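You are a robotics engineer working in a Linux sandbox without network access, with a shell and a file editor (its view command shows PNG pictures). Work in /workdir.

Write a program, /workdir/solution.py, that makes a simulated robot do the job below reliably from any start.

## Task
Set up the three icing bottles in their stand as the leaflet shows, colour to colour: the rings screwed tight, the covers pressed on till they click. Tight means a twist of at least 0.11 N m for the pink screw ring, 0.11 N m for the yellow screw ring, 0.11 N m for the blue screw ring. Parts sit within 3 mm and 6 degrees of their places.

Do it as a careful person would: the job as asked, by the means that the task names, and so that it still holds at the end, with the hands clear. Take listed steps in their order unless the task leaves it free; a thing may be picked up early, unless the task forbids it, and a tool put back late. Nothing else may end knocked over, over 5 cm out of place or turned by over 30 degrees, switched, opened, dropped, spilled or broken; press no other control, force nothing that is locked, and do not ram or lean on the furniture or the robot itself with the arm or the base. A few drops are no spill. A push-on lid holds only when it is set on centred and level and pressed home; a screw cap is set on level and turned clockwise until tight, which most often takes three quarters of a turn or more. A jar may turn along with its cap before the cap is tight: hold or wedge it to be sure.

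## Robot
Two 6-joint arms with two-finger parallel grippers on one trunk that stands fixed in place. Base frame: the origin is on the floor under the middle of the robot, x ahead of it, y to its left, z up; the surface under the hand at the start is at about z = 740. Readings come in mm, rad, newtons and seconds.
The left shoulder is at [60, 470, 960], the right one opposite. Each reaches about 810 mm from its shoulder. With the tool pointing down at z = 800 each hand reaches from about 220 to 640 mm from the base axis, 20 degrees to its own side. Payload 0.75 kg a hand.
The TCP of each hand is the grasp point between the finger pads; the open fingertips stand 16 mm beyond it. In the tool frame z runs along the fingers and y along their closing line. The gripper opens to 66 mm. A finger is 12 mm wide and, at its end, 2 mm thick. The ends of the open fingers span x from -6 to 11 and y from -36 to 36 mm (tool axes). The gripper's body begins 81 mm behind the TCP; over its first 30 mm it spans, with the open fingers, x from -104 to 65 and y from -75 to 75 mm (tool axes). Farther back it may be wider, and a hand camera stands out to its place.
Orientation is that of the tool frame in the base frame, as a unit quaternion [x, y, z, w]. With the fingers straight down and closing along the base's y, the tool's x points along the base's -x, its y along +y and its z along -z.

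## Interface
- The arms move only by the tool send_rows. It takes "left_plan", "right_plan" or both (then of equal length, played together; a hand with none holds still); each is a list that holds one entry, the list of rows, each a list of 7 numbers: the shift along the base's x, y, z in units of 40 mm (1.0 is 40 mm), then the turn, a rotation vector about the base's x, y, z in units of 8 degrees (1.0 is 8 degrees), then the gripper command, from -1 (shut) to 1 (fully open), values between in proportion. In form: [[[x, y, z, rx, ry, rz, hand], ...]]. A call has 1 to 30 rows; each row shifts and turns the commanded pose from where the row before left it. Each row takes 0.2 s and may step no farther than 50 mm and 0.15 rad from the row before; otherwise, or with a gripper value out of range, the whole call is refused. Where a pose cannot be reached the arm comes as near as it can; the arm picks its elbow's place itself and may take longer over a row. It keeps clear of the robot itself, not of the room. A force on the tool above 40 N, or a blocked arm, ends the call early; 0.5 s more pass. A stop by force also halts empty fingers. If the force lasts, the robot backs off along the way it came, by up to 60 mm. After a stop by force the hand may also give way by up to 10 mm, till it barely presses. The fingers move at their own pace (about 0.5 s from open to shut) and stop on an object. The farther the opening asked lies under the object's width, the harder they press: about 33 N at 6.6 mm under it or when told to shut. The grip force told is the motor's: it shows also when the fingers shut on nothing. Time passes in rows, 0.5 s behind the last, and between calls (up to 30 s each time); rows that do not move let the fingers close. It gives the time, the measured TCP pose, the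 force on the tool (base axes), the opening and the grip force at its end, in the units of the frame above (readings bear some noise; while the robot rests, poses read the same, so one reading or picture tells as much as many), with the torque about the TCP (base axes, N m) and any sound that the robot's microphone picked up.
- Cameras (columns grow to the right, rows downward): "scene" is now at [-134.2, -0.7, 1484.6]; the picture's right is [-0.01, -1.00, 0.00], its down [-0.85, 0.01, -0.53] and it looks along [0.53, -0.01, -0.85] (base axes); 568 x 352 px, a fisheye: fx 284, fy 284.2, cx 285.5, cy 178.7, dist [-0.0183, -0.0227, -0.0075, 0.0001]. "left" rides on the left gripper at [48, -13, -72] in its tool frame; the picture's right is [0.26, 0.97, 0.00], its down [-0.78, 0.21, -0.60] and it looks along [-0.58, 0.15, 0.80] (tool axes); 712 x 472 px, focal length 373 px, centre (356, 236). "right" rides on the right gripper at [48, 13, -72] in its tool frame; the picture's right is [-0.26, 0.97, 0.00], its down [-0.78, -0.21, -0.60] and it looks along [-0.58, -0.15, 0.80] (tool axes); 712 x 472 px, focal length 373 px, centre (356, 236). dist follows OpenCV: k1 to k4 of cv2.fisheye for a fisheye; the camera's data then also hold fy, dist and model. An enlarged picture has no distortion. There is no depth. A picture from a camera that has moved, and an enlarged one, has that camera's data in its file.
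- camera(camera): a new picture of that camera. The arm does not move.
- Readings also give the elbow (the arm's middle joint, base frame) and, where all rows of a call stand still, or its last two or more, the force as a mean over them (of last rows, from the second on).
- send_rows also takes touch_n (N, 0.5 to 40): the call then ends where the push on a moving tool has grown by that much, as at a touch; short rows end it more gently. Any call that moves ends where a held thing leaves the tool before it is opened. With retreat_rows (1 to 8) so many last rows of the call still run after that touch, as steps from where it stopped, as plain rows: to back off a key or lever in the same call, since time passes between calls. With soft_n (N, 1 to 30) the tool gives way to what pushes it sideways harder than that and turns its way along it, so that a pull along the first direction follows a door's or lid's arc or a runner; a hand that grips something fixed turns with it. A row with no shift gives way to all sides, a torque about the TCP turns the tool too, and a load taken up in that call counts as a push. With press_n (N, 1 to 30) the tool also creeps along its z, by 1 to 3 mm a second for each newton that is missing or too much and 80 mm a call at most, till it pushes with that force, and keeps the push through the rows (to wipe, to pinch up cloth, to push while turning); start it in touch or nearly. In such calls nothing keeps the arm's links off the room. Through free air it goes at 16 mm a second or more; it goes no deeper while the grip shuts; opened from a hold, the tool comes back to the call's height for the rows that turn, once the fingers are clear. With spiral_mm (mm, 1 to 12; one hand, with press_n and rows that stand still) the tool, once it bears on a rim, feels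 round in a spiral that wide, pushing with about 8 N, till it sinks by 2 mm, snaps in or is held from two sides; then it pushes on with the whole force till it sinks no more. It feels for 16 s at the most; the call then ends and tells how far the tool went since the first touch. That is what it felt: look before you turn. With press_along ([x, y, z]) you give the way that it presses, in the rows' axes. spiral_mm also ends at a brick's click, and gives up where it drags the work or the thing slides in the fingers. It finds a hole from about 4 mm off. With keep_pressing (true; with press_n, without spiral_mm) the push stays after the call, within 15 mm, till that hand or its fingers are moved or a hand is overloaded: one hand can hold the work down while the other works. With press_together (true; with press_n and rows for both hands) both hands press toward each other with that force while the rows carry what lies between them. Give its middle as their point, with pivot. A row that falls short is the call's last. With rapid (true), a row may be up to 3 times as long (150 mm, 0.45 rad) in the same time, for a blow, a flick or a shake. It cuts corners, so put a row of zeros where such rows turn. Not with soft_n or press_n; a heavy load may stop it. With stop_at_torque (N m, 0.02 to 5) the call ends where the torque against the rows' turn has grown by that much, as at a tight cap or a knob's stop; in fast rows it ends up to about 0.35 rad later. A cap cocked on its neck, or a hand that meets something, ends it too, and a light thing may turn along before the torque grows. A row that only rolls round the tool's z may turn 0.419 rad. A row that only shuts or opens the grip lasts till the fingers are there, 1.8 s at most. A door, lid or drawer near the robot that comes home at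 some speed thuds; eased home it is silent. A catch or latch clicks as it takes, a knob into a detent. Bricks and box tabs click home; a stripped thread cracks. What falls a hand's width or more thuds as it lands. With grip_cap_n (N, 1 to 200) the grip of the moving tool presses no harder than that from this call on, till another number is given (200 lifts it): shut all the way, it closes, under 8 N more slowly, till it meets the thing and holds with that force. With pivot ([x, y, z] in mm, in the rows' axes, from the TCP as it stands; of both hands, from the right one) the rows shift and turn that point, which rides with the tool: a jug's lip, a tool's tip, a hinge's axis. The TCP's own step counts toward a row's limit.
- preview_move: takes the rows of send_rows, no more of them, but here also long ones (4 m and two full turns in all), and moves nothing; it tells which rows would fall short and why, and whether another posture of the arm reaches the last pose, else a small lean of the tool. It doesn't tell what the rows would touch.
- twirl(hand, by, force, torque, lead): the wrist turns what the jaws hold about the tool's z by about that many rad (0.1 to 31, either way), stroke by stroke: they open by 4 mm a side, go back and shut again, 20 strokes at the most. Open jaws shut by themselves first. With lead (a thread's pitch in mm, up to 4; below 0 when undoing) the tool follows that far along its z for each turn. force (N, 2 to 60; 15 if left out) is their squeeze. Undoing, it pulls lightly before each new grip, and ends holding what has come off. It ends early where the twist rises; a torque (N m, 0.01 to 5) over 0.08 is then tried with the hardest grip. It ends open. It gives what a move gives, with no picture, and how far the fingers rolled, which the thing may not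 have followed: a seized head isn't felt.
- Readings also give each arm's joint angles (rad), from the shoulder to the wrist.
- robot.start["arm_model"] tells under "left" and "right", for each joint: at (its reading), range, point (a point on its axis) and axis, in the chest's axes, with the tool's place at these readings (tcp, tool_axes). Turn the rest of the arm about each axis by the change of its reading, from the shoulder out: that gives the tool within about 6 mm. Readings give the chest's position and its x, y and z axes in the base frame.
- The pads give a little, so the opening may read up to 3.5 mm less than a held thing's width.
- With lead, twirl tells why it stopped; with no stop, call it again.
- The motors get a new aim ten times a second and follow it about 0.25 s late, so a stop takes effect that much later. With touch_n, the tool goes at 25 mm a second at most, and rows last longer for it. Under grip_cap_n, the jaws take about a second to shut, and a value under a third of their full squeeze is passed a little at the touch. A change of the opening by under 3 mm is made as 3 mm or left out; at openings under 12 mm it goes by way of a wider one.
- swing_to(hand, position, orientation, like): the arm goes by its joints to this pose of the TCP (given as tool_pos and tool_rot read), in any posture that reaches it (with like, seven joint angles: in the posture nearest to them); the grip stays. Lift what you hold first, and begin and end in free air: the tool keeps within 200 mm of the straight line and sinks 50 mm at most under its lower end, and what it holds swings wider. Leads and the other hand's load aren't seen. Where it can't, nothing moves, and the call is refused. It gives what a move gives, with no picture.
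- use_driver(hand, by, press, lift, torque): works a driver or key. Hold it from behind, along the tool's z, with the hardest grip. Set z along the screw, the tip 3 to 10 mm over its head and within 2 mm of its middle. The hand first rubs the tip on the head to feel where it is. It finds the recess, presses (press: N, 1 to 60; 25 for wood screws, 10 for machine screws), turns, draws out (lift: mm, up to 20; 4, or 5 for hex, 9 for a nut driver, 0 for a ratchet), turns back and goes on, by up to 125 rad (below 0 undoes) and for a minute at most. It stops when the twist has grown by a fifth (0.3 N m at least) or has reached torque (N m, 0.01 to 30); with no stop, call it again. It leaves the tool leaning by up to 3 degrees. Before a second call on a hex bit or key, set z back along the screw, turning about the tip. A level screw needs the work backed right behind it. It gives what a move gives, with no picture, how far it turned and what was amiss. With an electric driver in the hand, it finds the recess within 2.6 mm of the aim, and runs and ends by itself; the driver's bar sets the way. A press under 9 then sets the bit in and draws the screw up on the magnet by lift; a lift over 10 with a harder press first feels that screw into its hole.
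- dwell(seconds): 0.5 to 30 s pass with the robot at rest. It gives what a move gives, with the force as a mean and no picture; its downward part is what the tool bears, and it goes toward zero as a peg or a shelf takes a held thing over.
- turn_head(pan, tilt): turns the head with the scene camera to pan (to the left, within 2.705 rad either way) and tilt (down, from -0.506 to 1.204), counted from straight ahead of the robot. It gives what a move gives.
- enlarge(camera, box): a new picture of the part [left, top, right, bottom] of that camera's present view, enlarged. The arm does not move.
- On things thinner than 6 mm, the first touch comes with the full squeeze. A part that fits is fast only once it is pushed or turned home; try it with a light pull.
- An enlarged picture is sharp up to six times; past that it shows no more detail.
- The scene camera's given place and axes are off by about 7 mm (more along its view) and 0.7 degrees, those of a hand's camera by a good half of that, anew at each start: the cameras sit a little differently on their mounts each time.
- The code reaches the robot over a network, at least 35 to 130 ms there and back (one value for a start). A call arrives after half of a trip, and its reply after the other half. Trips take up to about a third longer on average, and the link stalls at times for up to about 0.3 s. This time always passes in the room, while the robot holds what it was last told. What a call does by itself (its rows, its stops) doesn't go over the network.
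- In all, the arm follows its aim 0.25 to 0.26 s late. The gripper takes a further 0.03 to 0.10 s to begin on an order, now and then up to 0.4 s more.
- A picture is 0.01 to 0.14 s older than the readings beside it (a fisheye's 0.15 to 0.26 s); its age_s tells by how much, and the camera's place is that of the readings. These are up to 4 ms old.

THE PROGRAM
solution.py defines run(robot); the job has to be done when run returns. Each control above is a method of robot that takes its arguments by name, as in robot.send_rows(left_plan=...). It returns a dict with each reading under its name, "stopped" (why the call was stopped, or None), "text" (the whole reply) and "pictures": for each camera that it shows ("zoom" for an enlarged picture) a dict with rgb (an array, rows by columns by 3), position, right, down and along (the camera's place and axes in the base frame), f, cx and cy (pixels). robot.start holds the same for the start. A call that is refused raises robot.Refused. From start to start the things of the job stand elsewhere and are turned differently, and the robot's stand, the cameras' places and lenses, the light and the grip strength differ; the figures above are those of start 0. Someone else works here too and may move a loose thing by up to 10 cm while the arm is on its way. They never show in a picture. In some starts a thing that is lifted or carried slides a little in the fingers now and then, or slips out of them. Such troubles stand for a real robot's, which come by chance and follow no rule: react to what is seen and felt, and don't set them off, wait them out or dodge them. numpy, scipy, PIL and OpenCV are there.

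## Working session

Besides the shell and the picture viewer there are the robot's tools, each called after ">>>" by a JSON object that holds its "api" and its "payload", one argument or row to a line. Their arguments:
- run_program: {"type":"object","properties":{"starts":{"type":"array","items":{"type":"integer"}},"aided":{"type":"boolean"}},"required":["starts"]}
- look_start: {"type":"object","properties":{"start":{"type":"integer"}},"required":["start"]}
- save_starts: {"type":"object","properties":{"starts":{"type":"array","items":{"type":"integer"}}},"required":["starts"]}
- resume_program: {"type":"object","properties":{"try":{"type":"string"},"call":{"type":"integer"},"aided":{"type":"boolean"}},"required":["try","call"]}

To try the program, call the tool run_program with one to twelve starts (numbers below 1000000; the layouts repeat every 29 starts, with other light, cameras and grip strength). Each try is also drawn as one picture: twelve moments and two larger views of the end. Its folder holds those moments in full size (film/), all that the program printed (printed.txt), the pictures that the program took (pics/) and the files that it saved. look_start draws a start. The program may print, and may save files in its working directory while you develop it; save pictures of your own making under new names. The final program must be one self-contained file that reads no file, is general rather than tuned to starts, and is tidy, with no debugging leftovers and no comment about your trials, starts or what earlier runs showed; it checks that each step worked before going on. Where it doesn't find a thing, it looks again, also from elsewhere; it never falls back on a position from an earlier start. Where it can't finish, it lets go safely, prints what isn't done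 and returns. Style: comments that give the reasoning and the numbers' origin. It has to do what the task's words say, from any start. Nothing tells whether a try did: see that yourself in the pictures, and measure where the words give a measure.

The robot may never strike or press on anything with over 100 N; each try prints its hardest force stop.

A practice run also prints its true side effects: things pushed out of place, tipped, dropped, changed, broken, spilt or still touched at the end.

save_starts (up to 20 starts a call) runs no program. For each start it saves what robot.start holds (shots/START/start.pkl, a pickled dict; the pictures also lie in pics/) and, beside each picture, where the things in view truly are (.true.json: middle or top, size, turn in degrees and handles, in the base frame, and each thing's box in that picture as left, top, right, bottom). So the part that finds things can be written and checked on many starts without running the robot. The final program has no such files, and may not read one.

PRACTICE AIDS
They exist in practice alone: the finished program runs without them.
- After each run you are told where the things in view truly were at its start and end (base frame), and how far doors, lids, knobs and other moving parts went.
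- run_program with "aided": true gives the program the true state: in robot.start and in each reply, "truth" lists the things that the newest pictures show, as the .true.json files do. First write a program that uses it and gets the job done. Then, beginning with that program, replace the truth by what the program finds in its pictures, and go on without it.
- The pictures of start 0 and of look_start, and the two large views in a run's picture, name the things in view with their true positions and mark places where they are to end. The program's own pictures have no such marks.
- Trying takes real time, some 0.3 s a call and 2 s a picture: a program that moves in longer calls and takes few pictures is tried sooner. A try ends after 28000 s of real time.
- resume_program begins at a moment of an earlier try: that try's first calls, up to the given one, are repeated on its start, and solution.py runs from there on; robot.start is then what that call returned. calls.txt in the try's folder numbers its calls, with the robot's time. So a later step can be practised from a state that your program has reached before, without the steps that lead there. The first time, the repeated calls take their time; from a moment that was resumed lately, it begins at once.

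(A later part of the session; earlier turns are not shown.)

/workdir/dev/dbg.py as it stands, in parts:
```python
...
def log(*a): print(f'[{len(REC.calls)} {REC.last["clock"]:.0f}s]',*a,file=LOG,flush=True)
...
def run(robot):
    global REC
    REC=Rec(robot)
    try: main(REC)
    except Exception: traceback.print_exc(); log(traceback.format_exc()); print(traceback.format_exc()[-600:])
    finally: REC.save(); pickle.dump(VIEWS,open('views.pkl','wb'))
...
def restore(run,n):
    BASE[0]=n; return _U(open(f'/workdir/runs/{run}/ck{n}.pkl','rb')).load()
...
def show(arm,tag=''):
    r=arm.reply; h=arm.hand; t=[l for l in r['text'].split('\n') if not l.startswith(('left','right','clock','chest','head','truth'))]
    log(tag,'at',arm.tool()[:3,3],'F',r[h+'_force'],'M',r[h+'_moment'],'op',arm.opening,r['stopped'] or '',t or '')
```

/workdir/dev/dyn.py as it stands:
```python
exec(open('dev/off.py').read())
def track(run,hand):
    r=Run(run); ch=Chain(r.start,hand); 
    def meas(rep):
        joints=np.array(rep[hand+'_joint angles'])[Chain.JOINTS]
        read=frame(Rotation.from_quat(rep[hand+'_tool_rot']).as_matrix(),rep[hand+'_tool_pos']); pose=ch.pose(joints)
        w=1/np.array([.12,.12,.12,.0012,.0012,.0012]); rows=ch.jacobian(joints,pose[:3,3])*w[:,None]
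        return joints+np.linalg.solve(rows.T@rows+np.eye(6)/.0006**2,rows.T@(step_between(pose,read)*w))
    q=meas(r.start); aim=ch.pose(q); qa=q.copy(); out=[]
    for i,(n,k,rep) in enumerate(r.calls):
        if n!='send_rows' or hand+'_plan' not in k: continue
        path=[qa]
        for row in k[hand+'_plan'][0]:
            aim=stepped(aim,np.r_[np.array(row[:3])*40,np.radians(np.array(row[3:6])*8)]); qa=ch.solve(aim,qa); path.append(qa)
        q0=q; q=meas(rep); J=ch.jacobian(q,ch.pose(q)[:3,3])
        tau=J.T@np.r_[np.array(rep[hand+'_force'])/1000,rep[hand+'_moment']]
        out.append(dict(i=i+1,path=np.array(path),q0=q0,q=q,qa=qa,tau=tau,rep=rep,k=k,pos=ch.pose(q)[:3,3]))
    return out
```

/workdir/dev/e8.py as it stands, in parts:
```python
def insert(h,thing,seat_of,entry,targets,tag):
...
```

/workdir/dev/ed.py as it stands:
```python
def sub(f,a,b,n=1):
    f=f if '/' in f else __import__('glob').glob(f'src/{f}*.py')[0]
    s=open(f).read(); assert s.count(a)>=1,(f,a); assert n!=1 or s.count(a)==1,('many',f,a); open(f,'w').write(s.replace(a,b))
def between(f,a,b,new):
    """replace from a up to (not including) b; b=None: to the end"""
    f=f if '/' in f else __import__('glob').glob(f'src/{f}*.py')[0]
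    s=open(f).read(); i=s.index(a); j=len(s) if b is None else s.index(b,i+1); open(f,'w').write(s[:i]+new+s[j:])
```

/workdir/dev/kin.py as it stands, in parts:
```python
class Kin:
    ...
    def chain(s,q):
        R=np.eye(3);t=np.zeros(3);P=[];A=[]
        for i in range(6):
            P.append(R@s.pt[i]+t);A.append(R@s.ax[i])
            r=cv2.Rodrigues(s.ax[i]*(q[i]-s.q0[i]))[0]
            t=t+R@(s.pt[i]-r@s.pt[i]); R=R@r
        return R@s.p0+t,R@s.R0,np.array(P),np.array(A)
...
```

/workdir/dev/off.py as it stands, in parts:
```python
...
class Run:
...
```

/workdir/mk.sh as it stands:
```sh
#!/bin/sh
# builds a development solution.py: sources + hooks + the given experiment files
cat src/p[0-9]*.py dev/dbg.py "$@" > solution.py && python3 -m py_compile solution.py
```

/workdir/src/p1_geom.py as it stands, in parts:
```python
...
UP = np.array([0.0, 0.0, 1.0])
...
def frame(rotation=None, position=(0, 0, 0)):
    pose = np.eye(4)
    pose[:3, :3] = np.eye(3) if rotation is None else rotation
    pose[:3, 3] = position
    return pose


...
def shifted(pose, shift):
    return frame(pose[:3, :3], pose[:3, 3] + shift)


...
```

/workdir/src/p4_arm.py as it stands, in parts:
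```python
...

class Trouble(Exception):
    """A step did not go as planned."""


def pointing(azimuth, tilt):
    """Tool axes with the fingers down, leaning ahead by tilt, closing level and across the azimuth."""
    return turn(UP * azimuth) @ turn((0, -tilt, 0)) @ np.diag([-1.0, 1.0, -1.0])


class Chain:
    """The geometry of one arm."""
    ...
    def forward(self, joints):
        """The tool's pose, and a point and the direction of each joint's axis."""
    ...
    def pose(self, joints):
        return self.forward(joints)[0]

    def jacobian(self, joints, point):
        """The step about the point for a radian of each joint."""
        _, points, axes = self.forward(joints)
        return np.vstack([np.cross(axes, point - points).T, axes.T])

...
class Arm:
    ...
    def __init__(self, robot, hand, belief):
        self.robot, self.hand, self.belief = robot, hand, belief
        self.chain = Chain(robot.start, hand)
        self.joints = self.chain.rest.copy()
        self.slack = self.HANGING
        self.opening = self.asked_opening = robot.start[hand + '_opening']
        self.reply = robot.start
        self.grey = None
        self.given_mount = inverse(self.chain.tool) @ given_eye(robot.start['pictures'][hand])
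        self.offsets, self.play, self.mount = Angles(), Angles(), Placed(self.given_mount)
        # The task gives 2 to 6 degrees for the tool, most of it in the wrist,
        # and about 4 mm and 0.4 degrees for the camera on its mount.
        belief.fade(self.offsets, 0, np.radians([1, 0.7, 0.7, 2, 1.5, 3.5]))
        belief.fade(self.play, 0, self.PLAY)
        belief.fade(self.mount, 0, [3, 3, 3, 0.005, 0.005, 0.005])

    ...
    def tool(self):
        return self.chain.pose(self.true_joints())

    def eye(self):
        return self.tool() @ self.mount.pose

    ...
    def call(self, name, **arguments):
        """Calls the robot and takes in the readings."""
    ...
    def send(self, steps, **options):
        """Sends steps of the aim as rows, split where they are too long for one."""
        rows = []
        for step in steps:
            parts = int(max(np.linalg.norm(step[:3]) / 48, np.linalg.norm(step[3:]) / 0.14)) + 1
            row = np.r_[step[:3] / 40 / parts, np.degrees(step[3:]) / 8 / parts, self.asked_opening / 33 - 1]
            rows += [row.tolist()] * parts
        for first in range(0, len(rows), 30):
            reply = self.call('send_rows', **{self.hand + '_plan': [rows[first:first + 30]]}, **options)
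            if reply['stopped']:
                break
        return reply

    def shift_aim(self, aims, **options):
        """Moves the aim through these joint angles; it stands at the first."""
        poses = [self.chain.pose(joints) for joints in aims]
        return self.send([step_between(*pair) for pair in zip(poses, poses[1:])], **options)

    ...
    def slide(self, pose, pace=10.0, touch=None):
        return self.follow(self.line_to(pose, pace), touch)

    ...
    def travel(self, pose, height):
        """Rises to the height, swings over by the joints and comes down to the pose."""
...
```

>>> {"api": "run_program", "payload": {
  "starts": [1,2,3],
  "aided": true
}}

```text
start 1: the program ran to its end; ended at 439 s after 169 calls; force stops 0; side effects: none; picture: runs/014_start1/film.png
truly, at the start (base frame, mm): bottle stand middle [523.0, 115.0, 760.0], turned -92.0 degrees; pink icing bottle middle [630.0, 423.0, 795.0], turned -83.0 degrees; silver nozzle middle [473.0, -243.0, 771.0], turned -90.0 degrees; yellow icing bottle middle [639.0, 353.0, 795.0], turned -83.0 degrees; gold nozzle middle [473.0, -103.0, 771.0], turned -90.0 degrees; blue icing bottle middle [621.0, 492.0, 795.0], turned -83.0 degrees; black nozzle middle [473.0, -173.0, 771.0], turned -90.0 degrees; pink screw ring middle [548.0, -103.0, 767.0], turned 90.0 degrees; pink nozzle cover middle [623.0, -173.0, 772.0], turned 90.0 degrees; yellow screw ring middle [548.0, -173.0, 767.0], turned 90.0 degrees; yellow nozzle cover middle [623.0, -243.0, 772.0], turned 90.0 degrees; blue screw ring middle [548.0, -243.0, 767.0], turned 90.0 degrees; blue nozzle cover middle [623.0, -103.0, 772.0], turned 90.0 degrees; nozzle board middle [548.0,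 -173.0, 747.0], turned -90.0 degrees
truly, at the end (base frame, mm): bottle stand middle [523.0, 115.0, 760.0], turned -92.0 degrees; pink icing bottle middle [630.0, 423.0, 795.0], turned -83.0 degrees; silver nozzle middle [473.0, -243.0, 771.0], turned -90.0 degrees; yellow icing bottle middle [639.0, 353.0, 795.0], turned -83.0 degrees; blue icing bottle middle [621.0, 492.0, 795.0], turned -83.0 degrees; pink screw ring middle [548.0, -103.0, 767.0], turned 90.0 degrees; pink nozzle cover middle [623.0, -173.0, 772.0], turned 90.0 degrees; yellow screw ring middle [548.0, -173.0, 767.0], turned 90.0 degrees; yellow nozzle cover middle [623.0, -243.0, 772.0], turned 90.0 degrees; blue screw ring middle [548.0, -243.0, 767.0], turned 90.0 degrees; blue nozzle cover middle [623.0, -103.0, 772.0], turned 90.0 degrees; bottle board middle [576.0, 416.0, 747.0], turned -83.0 degrees; red tea towel middle [567.0, 646.0, 763.0], its own corners [[450.0, 716.0, 775.0], [475.0, 564.0, 793.0], [669.0, 574.0, 779.0], [686.0, 711.0, 756.0]], 21% lying open; blue washing tub middle [568.0, 642.0, 772.0], turned -90.0 degrees; teal t-shirt middle [629.0, -505.0, 775.0], its own corners (two of the hem, then the upper outer ends) [[710.0, -510.0, 742.0], [634.0, -528.0, 741.0], [613.0, -407.0, 741.0], [690.0, -578.0, 743.0]], the middle of its top edge [537.0, -453.0, 742.0], 17% lying open
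[0.66 0.82 1.93 5.36 1.21 0.63 3.29 1.78 0.41 8.22] 
 [ 1.33  1.78  4.5   9.    2.3   1.29  7.62  3.55  0.81 16.29]

start 2: the program ran to its end; ended at 2 s after 3 calls; force stops 0; side effects: none; picture: runs/014_start2/film.png
truly, at the start (base frame, mm): bottle stand middle [511.0, 111.0, 760.0], turned -95.0 degrees; pink icing bottle middle [640.0, 413.0, 795.0], turned -93.0 degrees; silver nozzle middle [473.0, -243.0, 771.0], turned -90.0 degrees; yellow icing bottle middle [637.0, 343.0, 795.0], turned -93.0 degrees; gold nozzle middle [473.0, -103.0, 771.0], turned -90.0 degrees; blue icing bottle middle [644.0, 483.0, 795.0], turned -93.0 degrees; black nozzle middle [473.0, -173.0, 771.0], turned -90.0 degrees; pink screw ring middle [548.0, -103.0, 767.0], turned 90.0 degrees; pink nozzle cover middle [623.0, -173.0, 772.0], turned 90.0 degrees; yellow screw ring middle [548.0, -173.0, 767.0], turned 90.0 degrees; yellow nozzle cover middle [623.0, -243.0, 772.0], turned 90.0 degrees; blue screw ring middle [548.0, -243.0, 767.0], turned 90.0 degrees; blue nozzle cover middle [623.0, -103.0, 772.0], turned 90.0 degrees; nozzle board middle [548.0, -173.0, 747.0], turned -90.0 degrees
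truly, at the end (base frame, mm): bottle stand middle [511.0, 111.0, 760.0], turned -95.0 degrees; pink icing bottle middle [640.0, 413.0, 795.0], turned -93.0 degrees; silver nozzle middle [473.0, -243.0, 771.0], turned -90.0 degrees; yellow icing bottle middle [637.0, 343.0, 795.0], turned -93.0 degrees; gold nozzle middle [473.0, -103.0, 771.0], turned -90.0 degrees; blue icing bottle middle [644.0, 483.0, 795.0], turned -93.0 degrees; black nozzle middle [473.0, -173.0, 771.0], turned -90.0 degrees; pink screw ring middle [548.0, -103.0, 767.0], turned 90.0 degrees; pink nozzle cover middle [623.0, -173.0, 772.0], turned 90.0 degrees; yellow screw ring middle [548.0, -173.0, 767.0], turned 90.0 degrees; yellow nozzle cover middle [623.0, -243.0, 772.0], turned 90.0 degrees; blue screw ring middle [548.0, -243.0, 767.0], turned 90.0 degrees; blue nozzle cover middle [623.0, -103.0, 772.0], turned 90.0 degrees; nozzle board middle [548.0, -173.0, 747.0], turned -90.0 degrees
Traceback (most recent call last):
  File "solution.py", line 1213, in run
    try: main(REC)
         ~~~~^^^^^
  File "solution.py", line 1267, in main
    arm.travel(shifted(pose,UP*10+unit(pose[:3,0]*(1,1,0))*28),940); arm.slide(shifted(pose,UP*10)); arm.slide(pose,4); e0=step_between(pose,arm.tool())[:3]
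    ~~~~~~~~~~^^^^^^^^^^^^^^^^^^^^^^^^^^^^^^^^^^^^^^^^^^^^^^^^^^^^^
  File "solution.py", line 782, in travel
    return self.follow(path + self.line_to(pose, 15, over))
           ~~~~~~~~~~~^^^^^^^^^^^^^^^^^^^^^^^^^^^^^^^^^^^^^
  File "solution.py", line 1206, in follow
    r0=_follow(self,path,touch); r=self.reply; e=step_between(self.chain.pose(path[-1]),self.tool())
  File "solution.py", line 739, in follow
    reply = self.shift_aim(aims)
  File "solution.py", line 718, in shift_aim
    return self.send([step_between(*pair) for pair in zip(poses, poses[1:])], **options)
           ~~~~~~~~~^^^^^^^^^^^^^^^^^^^^^^^^^^^^^^^^^^^^^^^^^^^^^^^^^^^^^^^^^^^^^^^^^^^^
  File "solution.py", line 710, in send
    reply = self.call('send_rows', **{self.hand + '_plan': [rows[first:first + 30]]}, **options)
  File "solution.py", line 677, in call
    self.reply = reply = getattr(self.robot, name)(**arguments)
                         ~~~~~~~~~~~~~~~~~~~~~~~~~^^^^^^^^^^^^^
  File "solution.py", line 1180, in f
    r=getattr(s.r,name)(**k); c=dict(r)
Refused: 1.003030303030303 is not a number from -1 to 1
in send
    reply = self.call('send_rows', **{self.hand + '_plan': [rows[first:first + 30]]}, **options)
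  File "solution.py", line 677, in call
    self.reply = reply = getattr(self.robot, name)(**arguments)
                         ~~~~~~~~~~~~~~~~~~~~~~~~~^^^^^^^^^^^^^
  File "solution.py", line 1180, in f
    r=getattr(s.r,name)(**k); c=dict(r)
    return self._answer()
           ~~~~~~~~~~~~^^
Refused: 1.003030303030303 is not a number from -1 to 1

start 3: the program ran to its end; ended at 492 s after 182 calls; force stops 0; side effects: none; picture: runs/014_start3/film.png
truly, at the start (base frame, mm): bottle stand middle [520.0, 110.0, 760.0], turned -66.0 degrees; pink icing bottle middle [610.0, 408.0, 795.0], turned -97.0 degrees; silver nozzle middle [473.0, -243.0, 771.0], turned -90.0 degrees; yellow icing bottle middle [601.0, 339.0, 795.0], turned -97.0 degrees; gold nozzle middle [473.0, -103.0, 771.0], turned -90.0 degrees; blue icing bottle middle [619.0, 478.0, 795.0], turned -97.0 degrees; black nozzle middle [473.0, -173.0, 771.0], turned -90.0 degrees; pink screw ring middle [548.0, -103.0, 767.0], turned 90.0 degrees; pink nozzle cover middle [623.0, -173.0, 772.0], turned 90.0 degrees; yellow screw ring middle [548.0, -173.0, 767.0], turned 90.0 degrees; yellow nozzle cover middle [623.0, -243.0, 772.0], turned 90.0 degrees; blue screw ring middle [548.0, -243.0, 767.0], turned 90.0 degrees; blue nozzle cover middle [623.0, -103.0, 772.0], turned 90.0 degrees; nozzle board middle [548.0, -173.0, 747.0], turned -90.0 degrees
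truly, at the end (base frame, mm): bottle stand middle [520.0, 110.0, 760.0], turned -66.0 degrees; pink icing bottle middle [610.0, 408.0, 795.0], turned -97.0 degrees; yellow icing bottle middle [601.0, 339.0, 795.0], turned -97.0 degrees; blue icing bottle middle [619.0, 478.0, 795.0], turned -97.0 degrees; black nozzle middle [473.0, -173.0, 771.0], turned -90.0 degrees; pink screw ring middle [548.0, -103.0, 767.0], turned 90.0 degrees; pink nozzle cover middle [623.0, -173.0, 772.0], turned 90.0 degrees; yellow screw ring middle [548.0, -173.0, 767.0], turned 90.0 degrees; yellow nozzle cover middle [623.0, -243.0, 772.0], turned 90.0 degrees; blue screw ring middle [548.0, -243.0, 767.0], turned 90.0 degrees; blue nozzle cover middle [623.0, -103.0, 772.0], turned 90.0 degrees; bottle board middle [555.0, 415.0, 747.0], turned -97.0 degrees; red tea towel middle [567.0, 646.0, 763.0], its own corners [[450.0, 716.0, 775.0], [475.0, 564.0, 793.0], [669.0, 574.0, 779.0], [686.0, 711.0, 756.0]], 21% lying open; blue washing tub middle [568.0, 642.0, 772.0], turned -90.0 degrees; teal t-shirt middle [629.0, -505.0, 775.0], its own corners (two of the hem, then the upper outer ends) [[710.0, -509.0, 742.0], [634.0, -528.0, 741.0], [613.0, -406.0, 741.0], [690.0, -578.0, 743.0]], the middle of its top edge [537.0, -452.0, 742.0], 17% lying open
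[0.88 0.87 1.93 6.16 1.61 0.6  5.47 2.11 0.21 7.49] 
 [ 2.    1.86  4.51 10.    3.44  1.16 12.53  3.94  0.45 10.2 ]
```

```bash
cd /workdir && python3 - <<'E'
exec(open('dev/ed.py').read())
sub('dev/dbg.py',"except Exception: traceback.print_exc(); log(traceback.format_exc()); print(traceback.format_exc()[-600:])","except Exception as e: log(traceback.format_exc()); print('EXC',repr(e))")
sub('p4',"self.opening = self.asked_opening = robot.start[hand + '_opening']","self.opening = self.asked_opening = OPEN")
sub('p4',"class Trouble(","OPEN = 66.0     # mm, the widest opening of the fingers\n\n\nclass Trouble(")
sub('p4',"self.asked_opening / 33 - 1","2 * self.asked_opening / OPEN - 1")
E
cat runs/014_start3/log.txt | sed 's/  */ /g; s/ op 6[0-9.]*//' | cut -c1-150 | sed -n '1,42p;100,125p'
```

```text
[3 7s] move l 16 at [473.7 401. 942.2] err [-2.7 0.7 12.2] dq [-26 -15 -22 60 55 -49] F [-0.4, 0.4, 0.5] 
[4 10s] move l 4 at [502. 387.1 930.9] err [ 0.6 -0.5 0.9] dq [ 2 -2 0 -2 -3 1] F [-4.6, 1.2, -1.3] 
[5 14s] move l 3 at [500.3 388.2 921.3] err [-1.1 0.5 1.3] dq [ 0 -3 0 -4 7 2] F [-0.9, -0.4, 1.5] 
[6 16s] move l 1 at [502.5 386.6 921.5] err [-0.3 -0.7 -0.3] dq [ 1 1 0 1 1 -5] F [-1.7, 0.8, 0.4] 
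[7 19s] move l 1 at [503.7 387. 921.6] err [ 0.9 -0.2 0.1] dq [ 1 0 1 -3 -6 5] F [-0.2, 0.3, -0.7] 
[8 22s] move l 1 at [502.4 387.6 921.5] err [-0.4 0.4 0. ] dq [-1 0 -1 0 3 -2] F [0.3, -0.1, -0.2] 
[9 24s] move l 1 at [503. 386.5 921.9] err [ 0.2 -0.7 0.4] dq [ 1 0 0 2 -1 -5] F [1.6, -0.1, -0.7] 
[10 27s] move l 1 at [502.8 387.5 922.1] err [-0.1 0.2 0.2] dq [ 2 -1 0 -6 0 9] F [0.5, -0.5, -1.5] 
[12 31s] move l 5 at [501.6 388.6 911.3] err [-0.2 0.9 0.3] dq [-4 -1 0 4 2 -5] F [-2.8, 1.6, -0.1] touch 
[14 35s] move l 6 at [500.6 388.6 900.6] err [-1. 0. -0.8] dq [ 1 -1 3 -2 -1 2] F [-0.8, 0.0, 1.0] touch 
[14 35s] RESULT [-1.2 0.32 1.31 5. -0.62 1.16 0.27 -1.01 -0.12 -0.77]
[15 40s] move l 9 at [451.1 262.3 931.1] err [1.1 0.6 1.1] dq [ 7 3 -8 -22 9 6] F [-1.9, 0.7, 0.6] 
[16 43s] move l 3 at [476.7 255.9 928.7] err [-0.7 0. -1.3] dq [ 0 4 -2 1 6 5] F [-4.7, 2.3, -0.8] 
[17 46s] move l 3 at [478.7 255.6 919.4] err [ 1.3 -0.2 -0.6] dq [-2 3 -2 3 -4 0] F [2.3, -1.3, 1.9] 
[18 49s] move l 1 at [477.1 255.3 919.2] err [-1.4 -0. -0.2] dq [1 0 0 0 7 4] F [-3.8, 2.1, -1.9] 
[19 51s] move l 1 at [479.1 255.3 919.5] err [0.5 0. 0.2] dq [ 0 -1 0 -1 -3 -2] F [-3.0, 1.1, -0.2] 
[20 54s] move l 1 at [477.8 254.9 919.4] err [-0.8 -0.4 -0. ] dq [ 1 0 -1 0 4 2] F [-2.6, 0.7, -1.3] 
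[21 57s] move l 1 at [479. 256.6 919.9] err [0.4 1.3 0.5] dq [-3 0 -1 0 3 -7] F [-3.5, 1.4, -1.8] 
[22 60s] move l 1 at [479.3 255.3 920.7] err [0.6 0. 0.8] dq [-1 0 -3 1 1 2] F [-2.3, 1.1, -1.2] 
[24 64s] move l 5 at [478.7 254.3 911. ] err [ 0.2 -1.4 0. ] dq [ 3 0 1 -1 -5 3] F [-0.6, -0.2, 0.8] touch 
[26 68s] move l 6 at [479.1 254.2 899.8] err [ 0.4 -0.1 -1.2] dq [ 0 1 2 0 -6 -1] F [2.0, -1.1, 1.7] touch 
[26 68s] RESULT [ 1.2 0.41 -0.63 5. 1.44 -0.85 0.02 0.52 0.06 -1.18]
[27 72s] move l 7 at [479.2 167.5 927.2] err [-1.1 -0.5 -2.8] dq [ 3 6 -2 -1 5 2] F [-5.2, 3.8, -1.1] 
[28 75s] move l 3 at [507.8 156.7 929.5] err [ 1.8 -0.2 -0.5] dq [-2 5 -7 0 -1 2] F [-2.0, -0.2, 1.4] 
[29 78s] move l 3 at [506.1 157. 919.2] err [ 0.1 0.1 -0.8] dq [-1 -1 5 2 -6 -2] F [2.1, -2.7, 1.5] 
[30 81s] move l 1 at [506.2 156.4 919.2] err [-0.6 -0.1 -0.1] dq [ 1 0 -1 0 3 0] F [-0.8, 2.2, -0.9] 
[31 84s] move l 1 at [506.5 156.3 919.6] err [-0.3 -0.1 0.3] dq [ 0 0 -1 0 3 0] F [-4.5, 3.1, -2.4] 
[32 86s] move l 1 at [507.9 156.7 919.9] err [1.1 0.3 0.3] dq [-3 0 0 4 -3 -5] F [1.4, -1.6, 0.5] 
[33 89s] move l 1 at [506. 156.5 920.3] err [-0.9 0. 0.5] dq [ 2 0 -2 -2 6 3] F [0.4, 1.2, 0.0] 
[34 91s] move l 1 at [508.6 156.4 920.7] err [1.7 0.1 0.3] dq [-3 0 0 3 -6 -4] F [4.0, -2.1, 1.8] 
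[35 94s] move l 1 at [505.6 156.2 919.5] err [-1.4 -0.2 -1. ] dq [ 2 0 4 -1 0 2] F [-2.7, 1.6, -2.4] 
[36 97s] move l 1 at [508. 155.7 920.3] err [ 1.1 -0.8 0.6] dq [ 0 0 -2 0 -4 0] F [1.4, -1.9, 0.0] 
[37 99s] move l 1 at [507.3 156.6 919.8] err [ 0.3 0.1 -0.3] dq [-1 -1 2 1 -3 -1] F [-0.5, -0.6, -0.4] 
[39 104s] move l 5 at [505.8 157.6 912.2] err [-0.9 0.6 1.2] dq [ 0 -3 0 2 5 0] F [-2.8, 1.4, -1.1] touch stopped in row 11 (left hand): the force on 
[41 109s] move l 6 at [506.9 156.2 912.1] err [ 1.1 -1.4 9.9] dq [ 1 -3 -28 -1 28 0] F [-2.2, 1.5, -1.4] touch stopped in row 12 (left hand): the forc
[41 109s] RESULT [ 0.04 0.13 -0.83 8. -1.03 0.19 1.22 1.76 -0.45 9.91]
[42 114s] move l 13 at [456. 358.5 943.9] err [ 1.7 -0.6 13.9] dq [-10 -14 -30 22 39 -18] F [0.0, -0.7, 1.6] 
[43 117s] move l 3 at [478.8 345.3 932.7] err [-0.8 -1.8 2.7] dq [ 6 -8 2 -3 -1 7] F [-3.6, 0.9, -1.0] 
[44 120s] move l 4 at [479.8 346.6 922.3] err [ 0.2 -0.5 2.3] dq [ 0 -6 2 2 -3 -3] F [-0.1, -0.4, -0.2] 
[45 123s] move l 1 at [480.9 346.2 921.7] err [-0.2 -0.6 -0.7] dq [ 1 0 3 2 -4 0] F [2.2, 0.3, 0.7] 
[46 125s] move l 1 at [480.8 346.4 921.7] err [-0.3 -0.5 -0. ] dq [1 0 0 0 0 0] F [-1.5, 0.5, -0.1] 
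[47 128s] move l 1 at [480.8 346.4 921.9] err [-0.2 -0.4 0.2] dq [1 0 0 0 1 4] F [3.8, -0.9, -0.3] 
[110 299s] move r 3 at [344.6 -15.9 912.9] err [-0.3 -0.2 2.9] dq [ 1 -4 -3 -2 7 2] F [-3.3, -6.8, -0.8] 
[111 302s] move r 4 at [344.6 -16.2 899. ] err [-0.3 -0.5 -1. ] dq [ 0 0 4 1 -3 -1] F [-3.9, -4.8, -0.1] 
[112 305s] move r 1 at [346.7 -13.5 899.8] err [1.1 1.1 0.5] dq [ 0 1 -3 -2 -4 1] F [0.0, 0.3, 0.5] 
[113 308s] move r 1 at [343.7 -15. 898.4] err [-1.9 -0.4 -1.1] dq [1 0 4 4 2 0] F [-1.8, -4.5, -1.0] 
[114 310s] move r 1 at [348.1 -13.1 900.8] err [2.4 1.8 2.2] dq [ 0 0 -7 -7 -5 -1] F [2.1, 3.0, 1.2] 
[115 313s] move r 1 at [343.7 -15.5 899.1] err [-1.9 -1.1 -1.3] dq [2 0 3 1 5 0] F [-2.1, -4.3, -1.1] 
[116 316s] move r 1 at [346.3 -13.7 901.1] err [0.7 0.9 1.7] dq [-3 -1 -3 7 -2 -7] F [0.9, 0.1, -0.2] 
[117 318s] move r 1 at [346.6 -14.3 900.8] err [ 0.9 0.1 -0.1] dq [ 0 0 0 -3 -3 0] F [0.0, 0.9, 0.3] 
[118 321s] move r 1 at [345.7 -14.1 901.2] err [-0.1 0.4 0.5] dq [ 1 0 -1 -2 0 5] F [-0.7, -0.8, -0.4] 
[120 324s] move r 5 at [343.6 -16.8 891.5] err [-1.4 -1.7 0.5] dq [ 1 -2 1 0 11 -4] F [-2.7, -4.5, -2.0] touch stopped in row 7 (right hand): the forc
[122 328s] move r 6 at [344.9 -14.5 891.7] err [ 1.3 2.3 10.2] dq [ 0 -8 -21 1 21 0] F [1.5, 1.4, 1.6] touch 
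[122 328s] RESULT [-0.57 0.05 -1.03 7. -2.37 0.5 0.46 2.89 0.17 10.2 ]
[123 333s] move r 9 at [307.1 -75.3 921.2] err [ 1.2 3.4 11.2] dq [ 3 -11 -21 -4 16 1] F [-2.0, -3.7, -0.2] 
[124 336s] move r 3 at [321.3 -54.6 915.4] err [-0.3 0.8 5.4] dq [ 1 -4 -13 2 16 1] F [-4.5, -4.8, -2.1] 
[125 339s] move r 4 at [324.2 -54.7 903.1] err [2.6 0.7 3.1] dq [ -1 -1 -10 -7 4 1] F [1.2, 0.9, 1.3] 
[126 342s] move r 1 at [321.1 -54.6 901.6] err [-1.4 -1.2 -1.5] dq [1 1 4 0 3 2] F [-1.2, -1.3, -0.9] 
[127 344s] move r 1 at [321.7 -53.7 902.1] err [-0.7 -0. 0.5] dq [ 1 0 -1 0 4 0] F [-1.8, -3.8, -1.3] 
[128 347s] move r 1 at [322.8 -51.7 902.8] err [0.4 1.9 0.7] dq [ 1 1 -4 2 -4 2] F [-0.3, -1.0, -1.4] 
[129 350s] move r 1 at [322.4 -54.3 904.2] err [-0.2 -0.8 1.5] dq [ 1 -1 -3 -4 9 -2] F [-2.1, -3.5, -2.3] 
[130 352s] move r 1 at [322.3 -51.9 904.8] err [-0.3 1.4 0.6] dq [ 1 0 -2 2 -2 0] F [1.7, 2.3, -0.1] 
[131 355s] move r 1 at [322.5 -53.3 904.5] err [-0.2 -0.1 -0.3] dq [ 2 -1 2 -3 -2 4] F [3.2, 3.5, 1.0] 
[133 359s] move r 5 at [321.5 -55. 894.1] err [-0.1 -0.2 3.2] dq [-1 -7 1 2 2 -2] F [-1.7, -2.4, 0.1] touch 
[135 364s] move r 6 at [320.8 -56. 884.3] err [-0.7 -1. 0.2] dq [ 1 -2 3 -2 2 0] F [-2.1, -3.5, -0.7] touch stopped in row 12 (right hand): the force 
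[135 364s] RESULT [ 2. -1.86 3.15 6. -0.92 0.04 3.15 -1.33 -0. 0.21]
[136 368s] move r 7 at [334.7 -24.6 916.7] err [1.8 3.9 6.7] dq [ -2 0 -22 8 8 -2] F [-4.6, -6.4, -0.5] 
[137 371s] move r 3 at [348.5 -0.9 915.2] err [2.9 2.6 5.2] dq [ -3 5 -26 3 11 -3] F [-0.5, -0.3, 0.5] 
```

```bash
cd /workdir && cat > dev/e9.py <<'E'
def main(robot):
    w=restore('011_start0',48); arm=w.left
    p=np.array([500,300,920.]); arm.travel(frame(pointing(-.3,0),p),930); arm.slide(shifted(arm.tool(),-UP*10),3)
    a=[arm.joints+arm.slack]; q0=arm.joints.copy(); a0=a[0].copy()
    def go(j,d,n,rows=1):
        for k in range(n):
            b=a[0]+np.eye(6)[j]*d/1000; arm.shift_aim(list(np.linspace(a[0],b,rows+1))); a[0]=b
            log('R',rows,np.round((b-a0)*1e3).astype(int),np.round((arm.joints-q0)*1e3,1),np.round((np.array(arm.reply['left_joint angles'])[Chain.JOINTS]-q0)*1e3).astype(int))
    go(4,2.5,7); go(4,-2.5,7); go(4,10,1,4); go(4,-10,1,4); go(4,0,2,8);go(4,10,1,8); go(4,-10,1,8); go(0,2,5); go(0,-2,6); go(0,8,1,8); go(0,-8,1,8); go(1,6,4,2); go(3,2.5,5); go(3,-2.5,5)
E
./mk.sh dev/e9.py
```

```text
(no output)
```

>>> {"api": "resume_program", "payload": {
  "try": "011_start0",
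  "call": 48
}}

```text
start 0: the program ran to its end; ended at 141 s after 49 calls; force stops 0; side effects: none; picture: runs/015_start0/film.png
truly, at the start (base frame, mm): bottle stand middle [525.0, 107.0, 760.0], turned -98.0 degrees; pink icing bottle middle [605.0, 407.0, 795.0], turned -96.0 degrees; white coupler middle [497.0, 488.0, 759.0], turned -96.0 degrees; silver nozzle middle [473.0, -243.0, 771.0], turned -90.0 degrees; yellow icing bottle middle [598.0, 338.0, 795.0], turned -96.0 degrees; white coupler middle [490.0, 419.0, 759.0], turned -96.0 degrees; gold nozzle middle [473.0, -103.0, 771.0], turned -90.0 degrees; blue icing bottle middle [611.0, 477.0, 795.0], turned -96.0 degrees; white coupler middle [483.0, 349.0, 759.0], turned -96.0 degrees; black nozzle middle [473.0, -173.0, 771.0], turned -90.0 degrees; pink screw ring middle [548.0, -103.0, 767.0], turned 90.0 degrees; pink nozzle cover middle [623.0, -173.0, 772.0], turned 90.0 degrees; yellow screw ring middle [548.0, -173.0, 767.0], turned 90.0 degrees; yellow nozzle cover middle [623.0, -243.0, 772.0], turned 90.0 degrees; blue screw ring middle [548.0, -243.0, 767.0], turned 90.0 degrees; blue nozzle cover middle [623.0, -103.0, 772.0], turned 90.0 degrees
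truly, at the end (base frame, mm): bottle stand middle [525.0, 107.0, 760.0], turned -98.0 degrees; pink icing bottle middle [605.0, 407.0, 795.0], turned -96.0 degrees; white coupler middle [497.0, 488.0, 759.0], turned -96.0 degrees; silver nozzle middle [473.0, -243.0, 771.0], turned -90.0 degrees; yellow icing bottle middle [598.0, 338.0, 795.0], turned -96.0 degrees; white coupler middle [490.0, 419.0, 759.0], turned -96.0 degrees; blue icing bottle middle [611.0, 477.0, 795.0], turned -96.0 degrees; pink screw ring middle [548.0, -103.0, 767.0], turned 90.0 degrees; pink nozzle cover middle [623.0, -173.0, 772.0], turned 90.0 degrees; yellow screw ring middle [548.0, -173.0, 767.0], turned 90.0 degrees; yellow nozzle cover middle [623.0, -243.0, 772.0], turned 90.0 degrees; blue screw ring middle [548.0, -243.0, 767.0], turned 90.0 degrees; blue nozzle cover middle [623.0, -103.0, 772.0], turned 90.0 degrees; bottle board middle [550.0, 413.0, 747.0], turned -96.0 degrees; candle leaflet middle [837.0, 357.0, 873.0], turned -90.0 degrees; blue washing tub middle [568.0, 642.0, 772.0], turned -90.0 degrees
```

```bash
cd /workdir && cat runs/015_start0/log.txt | sed 's/  */ /g; s/^\[[^]]*\]//' | cut -c1-260
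```

```text
 move l 15 at [498.6 301.8 907.9] err [ -1.4 1.8 -12.1] dq [ 0 21 8 -6 -7 -5] F [-3.0, 1.3, -1.0] op 66.0 
 move l 4 at [495.8 300.9 896.2] err [-2.8 -0.9 -1.7] dq [ 3 -3 11 2 -5 3] F [-4.6, 1.4, -0.4] op 66.0 
 R 1 [0 0 0 0 2 0] [-0. 0.6 -1.6 0.1 2.2 -0. ] [ 0 1 -2 0 2 0]
 R 1 [0 0 0 0 5 0] [-0. 0.6 -1.6 0.1 2.2 -0. ] [ 0 1 -2 0 2 0]
 R 1 [0 0 0 0 7 0] [-0.6 0.8 -1.6 0.4 2. -1.7] [-1 1 -2 0 2 -2]
 R 1 [ 0 0 0 0 10 0] [-0.4 0.9 -1.4 -1.4 4.1 -1.6] [-1 1 -2 -2 4 -2]
 R 1 [ 0 0 0 0 12 0] [-0.2 1.2 -1.1 -1.2 4.4 -1.5] [-1 1 -2 -2 4 -2]
 R 1 [ 0 0 0 0 15 0] [-0.1 1.5 -0.9 -1.2 4.4 -1.5] [-1 1 -2 -2 4 -2]
 R 1 [ 0 0 0 0 17 0] [-0.8 1.6 -1.4 -1.6 20.7 -1.6] [-1 1 -2 -2 21 -2]
 R 1 [ 0 0 0 0 15 0] [-0.9 2.2 -2.1 -1.6 21.1 -1.7] [-1 3 -2 -2 21 -2]
 R 1 [ 0 0 0 0 12 0] [-0.8 2.3 -2.3 -1.6 21. -1.7] [-1 3 -2 -2 21 -2]
 R 1 [ 0 0 0 0 10 0] [-0.6 2.4 -3.5 -1.4 14.4 -1.6] [-1 3 -4 -2 14 -2]
 R 1 [0 0 0 0 7 0] [-0.6 2.7 -3.8 -1.5 13. -1.6] [-1 3 -4 -2 13 -2]
 R 1 [0 0 0 0 5 0] [-0.5 2.9 -3.8 -1.4 12.8 -1.6] [-1 3 -4 -2 13 -2]
 R 1 [0 0 0 0 2 0] [-0.3 2.7 -3.1 -1.6 7.6 -1.5] [-1 3 -4 -2 7 -2]
 R 1 [0 0 0 0 0 0] [-0.7 3. -3.2 -1.8 4.6 -1.6] [-1 3 -4 -2 4 -2]
 R 4 [ 0 0 0 0 10 0] [-1.5 2.6 -1.9 0.2 6. -1.9] [-1 3 -2 0 6 -2]
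 R 4 [0 0 0 0 0 0] [-1.4 3.3 -3.1 -0. 9.2 -1.9] [-1 3 -4 0 9 -2]
 R 8 [0 0 0 0 0 0] [-1.5 3.8 -4.3 -0. 9.1 -1.9] [-1 5 -4 0 9 -2]
 R 8 [0 0 0 0 0 0] [-1.4 4. -5.1 -0.1 9. -1.8] [-1 5 -5 0 9 -2]
 R 8 [ 0 0 0 0 10 0] [-1.6 4.6 -0.1 -0. 6. -1.9] [-1 5 0 0 6 -2]
 R 8 [0 0 0 0 0 0] [-1.6 4.9 -1.5 -0.1 6.1 -1.9] [-1 5 -2 0 6 -2]
 R 1 [2 0 0 0 0 0] [-1.7 4.9 -1.8 -0.1 5.9 -1.9] [-1 5 -2 0 6 -2]
 R 1 [4 0 0 0 0 0] [-1.3 4.8 -2. 0.1 5.9 -1.8] [-1 5 -2 0 6 -2]
 R 1 [6 0 0 0 0 0] [ 0.4 4.7 -1.9 0.4 -0. -2.8] [ 0 5 -2 0 0 -3]
 R 1 [8 0 0 0 0 0] [ 3.9 4.9 -2. 0.2 -0.2 -2.9] [ 4 5 -2 0 0 -3]
 R 1 [10 0 0 0 0 0] [ 4.1 5. -1.8 -0.1 -0.1 -2.8] [ 4 5 -2 0 0 -3]
 R 1 [8 0 0 0 0 0] [ 4.1 5.6 -2. -0.1 -0.6 -2.8] [ 4 7 -2 0 -1 -3]
 R 1 [6 0 0 0 0 0] [ 4.2 5.6 -2. 0. -0.6 -2.8] [ 4 7 -2 0 -1 -3]
 R 1 [4 0 0 0 0 0] [ 3.5 5.7 -1.9 -0.1 -0.6 -2.5] [ 4 7 -2 0 -1 -3]
 R 1 [2 0 0 0 0 0] [ 2.1 5.5 -2.2 0.5 -0.7 -4.5] [ 2 7 -2 0 -1 -5]
 R 1 [0 0 0 0 0 0] [ 0.8 6. -2.4 0.8 -0.2 -6.3] [ 0 7 -2 0 0 -7]
 R 1 [-2 0 0 0 0 0] [-1.2 6. -2.6 0.3 -0.3 -4.7] [-1 7 -2 0 0 -5]
 R 8 [6 0 0 0 0 0] [ 0.3 5.8 -2.5 0.6 -0.1 -4.4] [ 0 7 -2 0 0 -5]
 R 8 [-2 0 0 0 0 0] [-3. 6.2 -2.2 0.4 -0.2 -6.6] [-3 7 -2 0 0 -7]
 R 2 [-2 6 0 0 0 0] [-4.3 8. -5. 0.6 5.8 -6.5] [-5 8 -5 0 6 -7]
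 R 2 [-2 12 0 0 0 0] [-3.7 8.2 -5.2 -1.1 3.6 -6.7] [-5 8 -5 -2 4 -7]
 R 2 [-2 18 0 0 0 0] [-4. 14.9 -1.1 -1.1 0.3 -6.4] [-5 15 -2 -2 0 -7]
 R 2 [-2 24 0 0 0 0] [-4. 17.7 -1.3 -1.2 0.9 -6.8] [-5 19 -2 -2 0 -7]
 R 1 [-2 24 0 2 0 0] [-4. 17.8 -0.3 -1.2 0. -6.8] [-5 19 0 -2 0 -7]
 R 1 [-2 24 0 5 0 0] [-4.1 18.3 -0.2 2.6 -0.3 -2.6] [-5 19 0 2 0 -3]
 R 1 [-2 24 0 7 0 0] [-4.1 18.5 -0.1 2.6 0. -2.6] [-5 19 0 2 0 -3]
 R 1 [-2 24 0 10 0 0] [-3.9 19.5 -0.5 5.9 -0.1 -1.6] [-5 21 0 5 0 -2]
 R 1 [-2 24 0 12 0 0] [-4.1 20.1 -0.4 9.4 -0.2 -1.9] [-5 21 0 9 0 -2]
 R 1 [-2 24 0 10 0 0] [-4.1 20.4 -0.4 9.4 -0.3 -1.9] [-5 21 0 9 0 -2]
 R 1 [-2 24 0 7 0 0] [-4.4 20.3 0.1 9.4 -0. -2.8] [-5 21 0 9 0 -3]
 R 1 [-2 24 0 5 0 0] [-4.7 20.6 0.3 9.2 -0.1 -2.8] [-5 21 0 9 0 -3]
 R 1 [-2 24 0 2 0 0] [-5. 21.2 0.4 3.9 -0.6 -2.9] [-5 22 0 4 -1 -3]
 R 1 [-2 24 0 0 0 0] [-5.1 21.5 0.5 3.8 -0.7 -2.9] [-5 22 0 4 -1 -3]
```

```bash
cd /workdir && cat > tmp/d5.py <<'E'
exec(open('dev/dyn.py').read())
o=track('015_start0','left'); ch=Chain(Run('015_start0').start,'left')
o=o[1:]; qa0=o[0]['qa']; q0=o[0]['q']
f=lambda v,k=1,p=1:' '.join(f'{x*k:5.{p}f}' for x in v)
for d in o[:27]:
    P,pts,ax=ch.forward(d['q']); J=ch.jacobian(d['q'],pts[4]); F=np.array(d['rep']['left_force']); M=np.array(d['rep']['left_moment'])
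    tau=np.r_[(J[:3].T@F/1000)[:3],ax[3:]@M]
    print(d['i'],f((d['qa']-qa0)[[0,1,2,4]],1e3),'|',f((d['q']-q0)[[0,1,2,4]],1e3),'|',f(tau[[0,1,2,4]],1,2), '|',f(F), round(d['rep']['clock'],1))
E
python3 tmp/d5.py
```

```text
2   0.0   0.0   0.0   0.0 |   0.0   0.0   0.0   0.0 |  0.15 -0.46  0.61 -0.16 |  -4.6   1.4  -0.4 90.5
3  -0.0  -0.0  -0.0   2.5 |  -0.0   0.6  -1.6   2.2 | -0.11 -0.63  0.61 -0.17 |  -4.9   2.1  -0.2 91.3
4  -0.0  -0.0  -0.0   5.0 |  -0.0   0.6  -1.6   2.2 |  0.02 -0.69  0.14 -0.09 |  -2.8   1.0   0.6 92.2
5  -0.0  -0.0  -0.0   7.5 |  -0.6   0.8  -1.6   2.0 | -0.05 -0.50 -0.19 -0.05 |  -0.5   0.3   0.9 93.0
6  -0.0  -0.0  -0.0  10.0 |  -0.4   0.9  -1.4   4.1 |  0.13 -0.27  0.08 -0.16 |  -1.3   0.2   0.2 93.9
7  -0.0  -0.0  -0.0  12.5 |  -0.2   1.2  -1.1   4.4 |  0.18 -0.22 -0.16 -0.11 |   0.0  -0.4   0.5 94.7
8  -0.0  -0.0  -0.0  15.0 |  -0.1   1.5  -0.9   4.4 | -0.07  0.07  0.07 -0.09 |  -0.1   0.2  -0.2 95.5
9  -0.0  -0.0  -0.0  17.5 |  -0.8   1.6  -1.4  20.7 |  0.01 -1.06  0.43 -0.14 |  -5.4   2.0   0.6 96.4
10  -0.0  -0.0  -0.0  15.0 |  -0.9   2.2  -2.1  21.1 | -0.23 -0.80  0.29 -0.02 |  -3.7   1.9   0.5 97.2
11  -0.0  -0.0  -0.0  12.5 |  -0.8   2.3  -2.3  21.0 | -0.30 -0.63  0.67 -0.05 |  -5.1   2.6  -0.3 98.1
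12  -0.0  -0.0  -0.0  10.0 |  -0.6   2.4  -3.5  14.4 | -0.51 -0.42 -0.26  0.18 |   0.4   1.0   0.9 98.9
13  -0.0  -0.0  -0.0   7.5 |  -0.6   2.7  -3.8  13.0 |  0.00 -0.59 -0.19  0.17 |  -0.8   0.3   1.0 99.8
14  -0.0  -0.0  -0.0   5.0 |  -0.5   2.9  -3.8  12.8 | -0.33 -0.47  0.16 -0.00 |  -2.0   1.5   0.3 100.7
15  -0.0  -0.0  -0.0   2.5 |  -0.3   2.7  -3.1   7.6 | -0.37 -0.43 -0.32  0.13 |   0.6   0.6   1.0 101.5
16  -0.0  -0.0  -0.0   0.0 |  -0.7   3.0  -3.2   4.6 | -0.14 -0.26 -0.25  0.09 |   0.6   0.1   0.7 102.3
17  -0.0  -0.0  -0.0  10.0 |  -1.5   2.6  -1.9   6.0 |  0.25 -0.02  0.15 -0.16 |  -1.0  -0.2  -0.2 103.8
18  -0.0  -0.0  -0.0   0.0 |  -1.4   3.3  -3.1   9.2 |  0.29 -0.62  0.67  0.02 |  -5.5   1.4  -0.3 105.2
19  -0.0  -0.0  -0.0   0.0 |  -1.5   3.8  -4.3   9.1 |  0.06 -0.54  0.41  0.01 |  -3.8   1.3   0.0 107.5
20  -0.0  -0.0  -0.0   0.0 |  -1.4   4.0  -5.1   9.0 |  0.06 -0.31  0.55  0.01 |  -3.8   1.3  -0.5 109.7
21  -0.0  -0.0  -0.0  10.0 |  -1.6   4.6  -0.1   6.0 |  0.53 -0.36 -0.82  0.19 |   2.7  -2.2   1.7 112.0
22  -0.0  -0.0  -0.0   0.0 |  -1.6   4.9  -1.5   6.1 |  0.15 -0.12  0.87 -0.13 |  -4.9   1.5  -1.2 114.2
23   2.0   0.0  -0.0   0.0 |  -1.7   4.9  -1.8   5.9 |  0.09 -0.07  0.64 -0.14 |  -3.5   1.1  -0.9 115.1
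24   4.0   0.0  -0.0   0.0 |  -1.3   4.8  -2.0   5.9 | -0.13 -0.19  0.54 -0.09 |  -3.2   1.5  -0.6 115.9
25   6.0   0.0  -0.0   0.0 |   0.4   4.7  -1.9  -0.0 | -0.22 -0.15 -0.47  0.14 |   2.1  -0.3   0.9 116.8
26   8.0   0.0  -0.0   0.0 |   3.9   4.9  -2.0  -0.2 |  0.08 -0.09 -0.12  0.12 |   0.3  -0.3   0.3 117.6
27  10.0   0.0  -0.1   0.0 |   4.1   5.0  -1.8  -0.1 | -0.09 -0.30 -0.42  0.12 |   1.3  -0.3   1.0 118.5
28   8.0   0.0  -0.0   0.0 |   4.1   5.6  -2.0  -0.6 | -0.36 -0.54 -0.23  0.10 |  -0.2   0.9   1.0 119.3
```

```bash
cd /workdir && cat > dev/e9.py <<'E'
def main(robot):
    w=restore('011_start0',48); arm=w.left
    p=np.array([500,300,920.]); arm.travel(frame(pointing(-.3,0),p),930); arm.slide(shifted(arm.tool(),-UP*10),3)
    a=[arm.joints.copy()]; q0=arm.joints.copy(); a0=a[0].copy()
    def go(j,d,n):
        for k in range(n):
            b=a[0]+np.eye(6)[j]*d/1000; P=arm.chain.pose(b); a[0]=b
            r=arm.call('swing_to',hand='left',position=P[:3,3].tolist(),orientation=Rotation.from_matrix(P[:3,:3]).as_quat().tolist(),like=np.insert(b,2,0).tolist())
            _,pts,ax=arm.chain.forward(arm.joints); J=arm.chain.jacobian(arm.joints,pts[4]); tau=np.r_[(J[:3].T@r['left_force']/1000)[:3],ax[3:]@r['left_moment']]
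            log('R',np.round((b-a0)*1e3).astype(int),np.round((arm.joints-q0)*1e3,1),tau[[0,2,4]],r['clock'])
    go(4,0,2); show(arm); go(4,2,9); go(4,-2,9); go(4,12,1); go(4,-12,1); go(0,1,9); go(0,-1,11); go(1,4,5)
E
./mk.sh dev/e9.py
```

```text
(no output)
```

>>> {"api": "resume_program", "payload": {
  "try": "011_start0",
  "call": 48
}}

```text
start 0: the program ran to its end; ended at 131 s after 49 calls; force stops 0; side effects: none; picture: runs/016_start0/film.png
truly, at the start (base frame, mm): bottle stand middle [525.0, 107.0, 760.0], turned -98.0 degrees; pink icing bottle middle [605.0, 407.0, 795.0], turned -96.0 degrees; white coupler middle [497.0, 488.0, 759.0], turned -96.0 degrees; silver nozzle middle [473.0, -243.0, 771.0], turned -90.0 degrees; yellow icing bottle middle [598.0, 338.0, 795.0], turned -96.0 degrees; white coupler middle [490.0, 419.0, 759.0], turned -96.0 degrees; gold nozzle middle [473.0, -103.0, 771.0], turned -90.0 degrees; blue icing bottle middle [611.0, 477.0, 795.0], turned -96.0 degrees; white coupler middle [483.0, 349.0, 759.0], turned -96.0 degrees; black nozzle middle [473.0, -173.0, 771.0], turned -90.0 degrees; pink screw ring middle [548.0, -103.0, 767.0], turned 90.0 degrees; pink nozzle cover middle [623.0, -173.0, 772.0], turned 90.0 degrees; yellow screw ring middle [548.0, -173.0, 767.0], turned 90.0 degrees; yellow nozzle cover middle [623.0, -243.0, 772.0], turned 90.0 degrees; blue screw ring middle [548.0, -243.0, 767.0], turned 90.0 degrees; blue nozzle cover middle [623.0, -103.0, 772.0], turned 90.0 degrees
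truly, at the end (base frame, mm): bottle stand middle [525.0, 107.0, 760.0], turned -98.0 degrees; pink icing bottle middle [605.0, 407.0, 795.0], turned -96.0 degrees; white coupler middle [497.0, 488.0, 759.0], turned -96.0 degrees; silver nozzle middle [473.0, -243.0, 771.0], turned -90.0 degrees; yellow icing bottle middle [598.0, 338.0, 795.0], turned -96.0 degrees; white coupler middle [490.0, 419.0, 759.0], turned -96.0 degrees; blue icing bottle middle [611.0, 477.0, 795.0], turned -96.0 degrees; pink screw ring middle [548.0, -103.0, 767.0], turned 90.0 degrees; pink nozzle cover middle [623.0, -173.0, 772.0], turned 90.0 degrees; yellow screw ring middle [548.0, -173.0, 767.0], turned 90.0 degrees; yellow nozzle cover middle [623.0, -243.0, 772.0], turned 90.0 degrees; blue screw ring middle [548.0, -243.0, 767.0], turned 90.0 degrees; blue nozzle cover middle [623.0, -103.0, 772.0], turned 90.0 degrees; bottle board middle [550.0, 413.0, 747.0], turned -96.0 degrees; candle leaflet middle [837.0, 357.0, 873.0], turned -90.0 degrees; blue washing tub middle [568.0, 642.0, 772.0], turned -90.0 degrees
```

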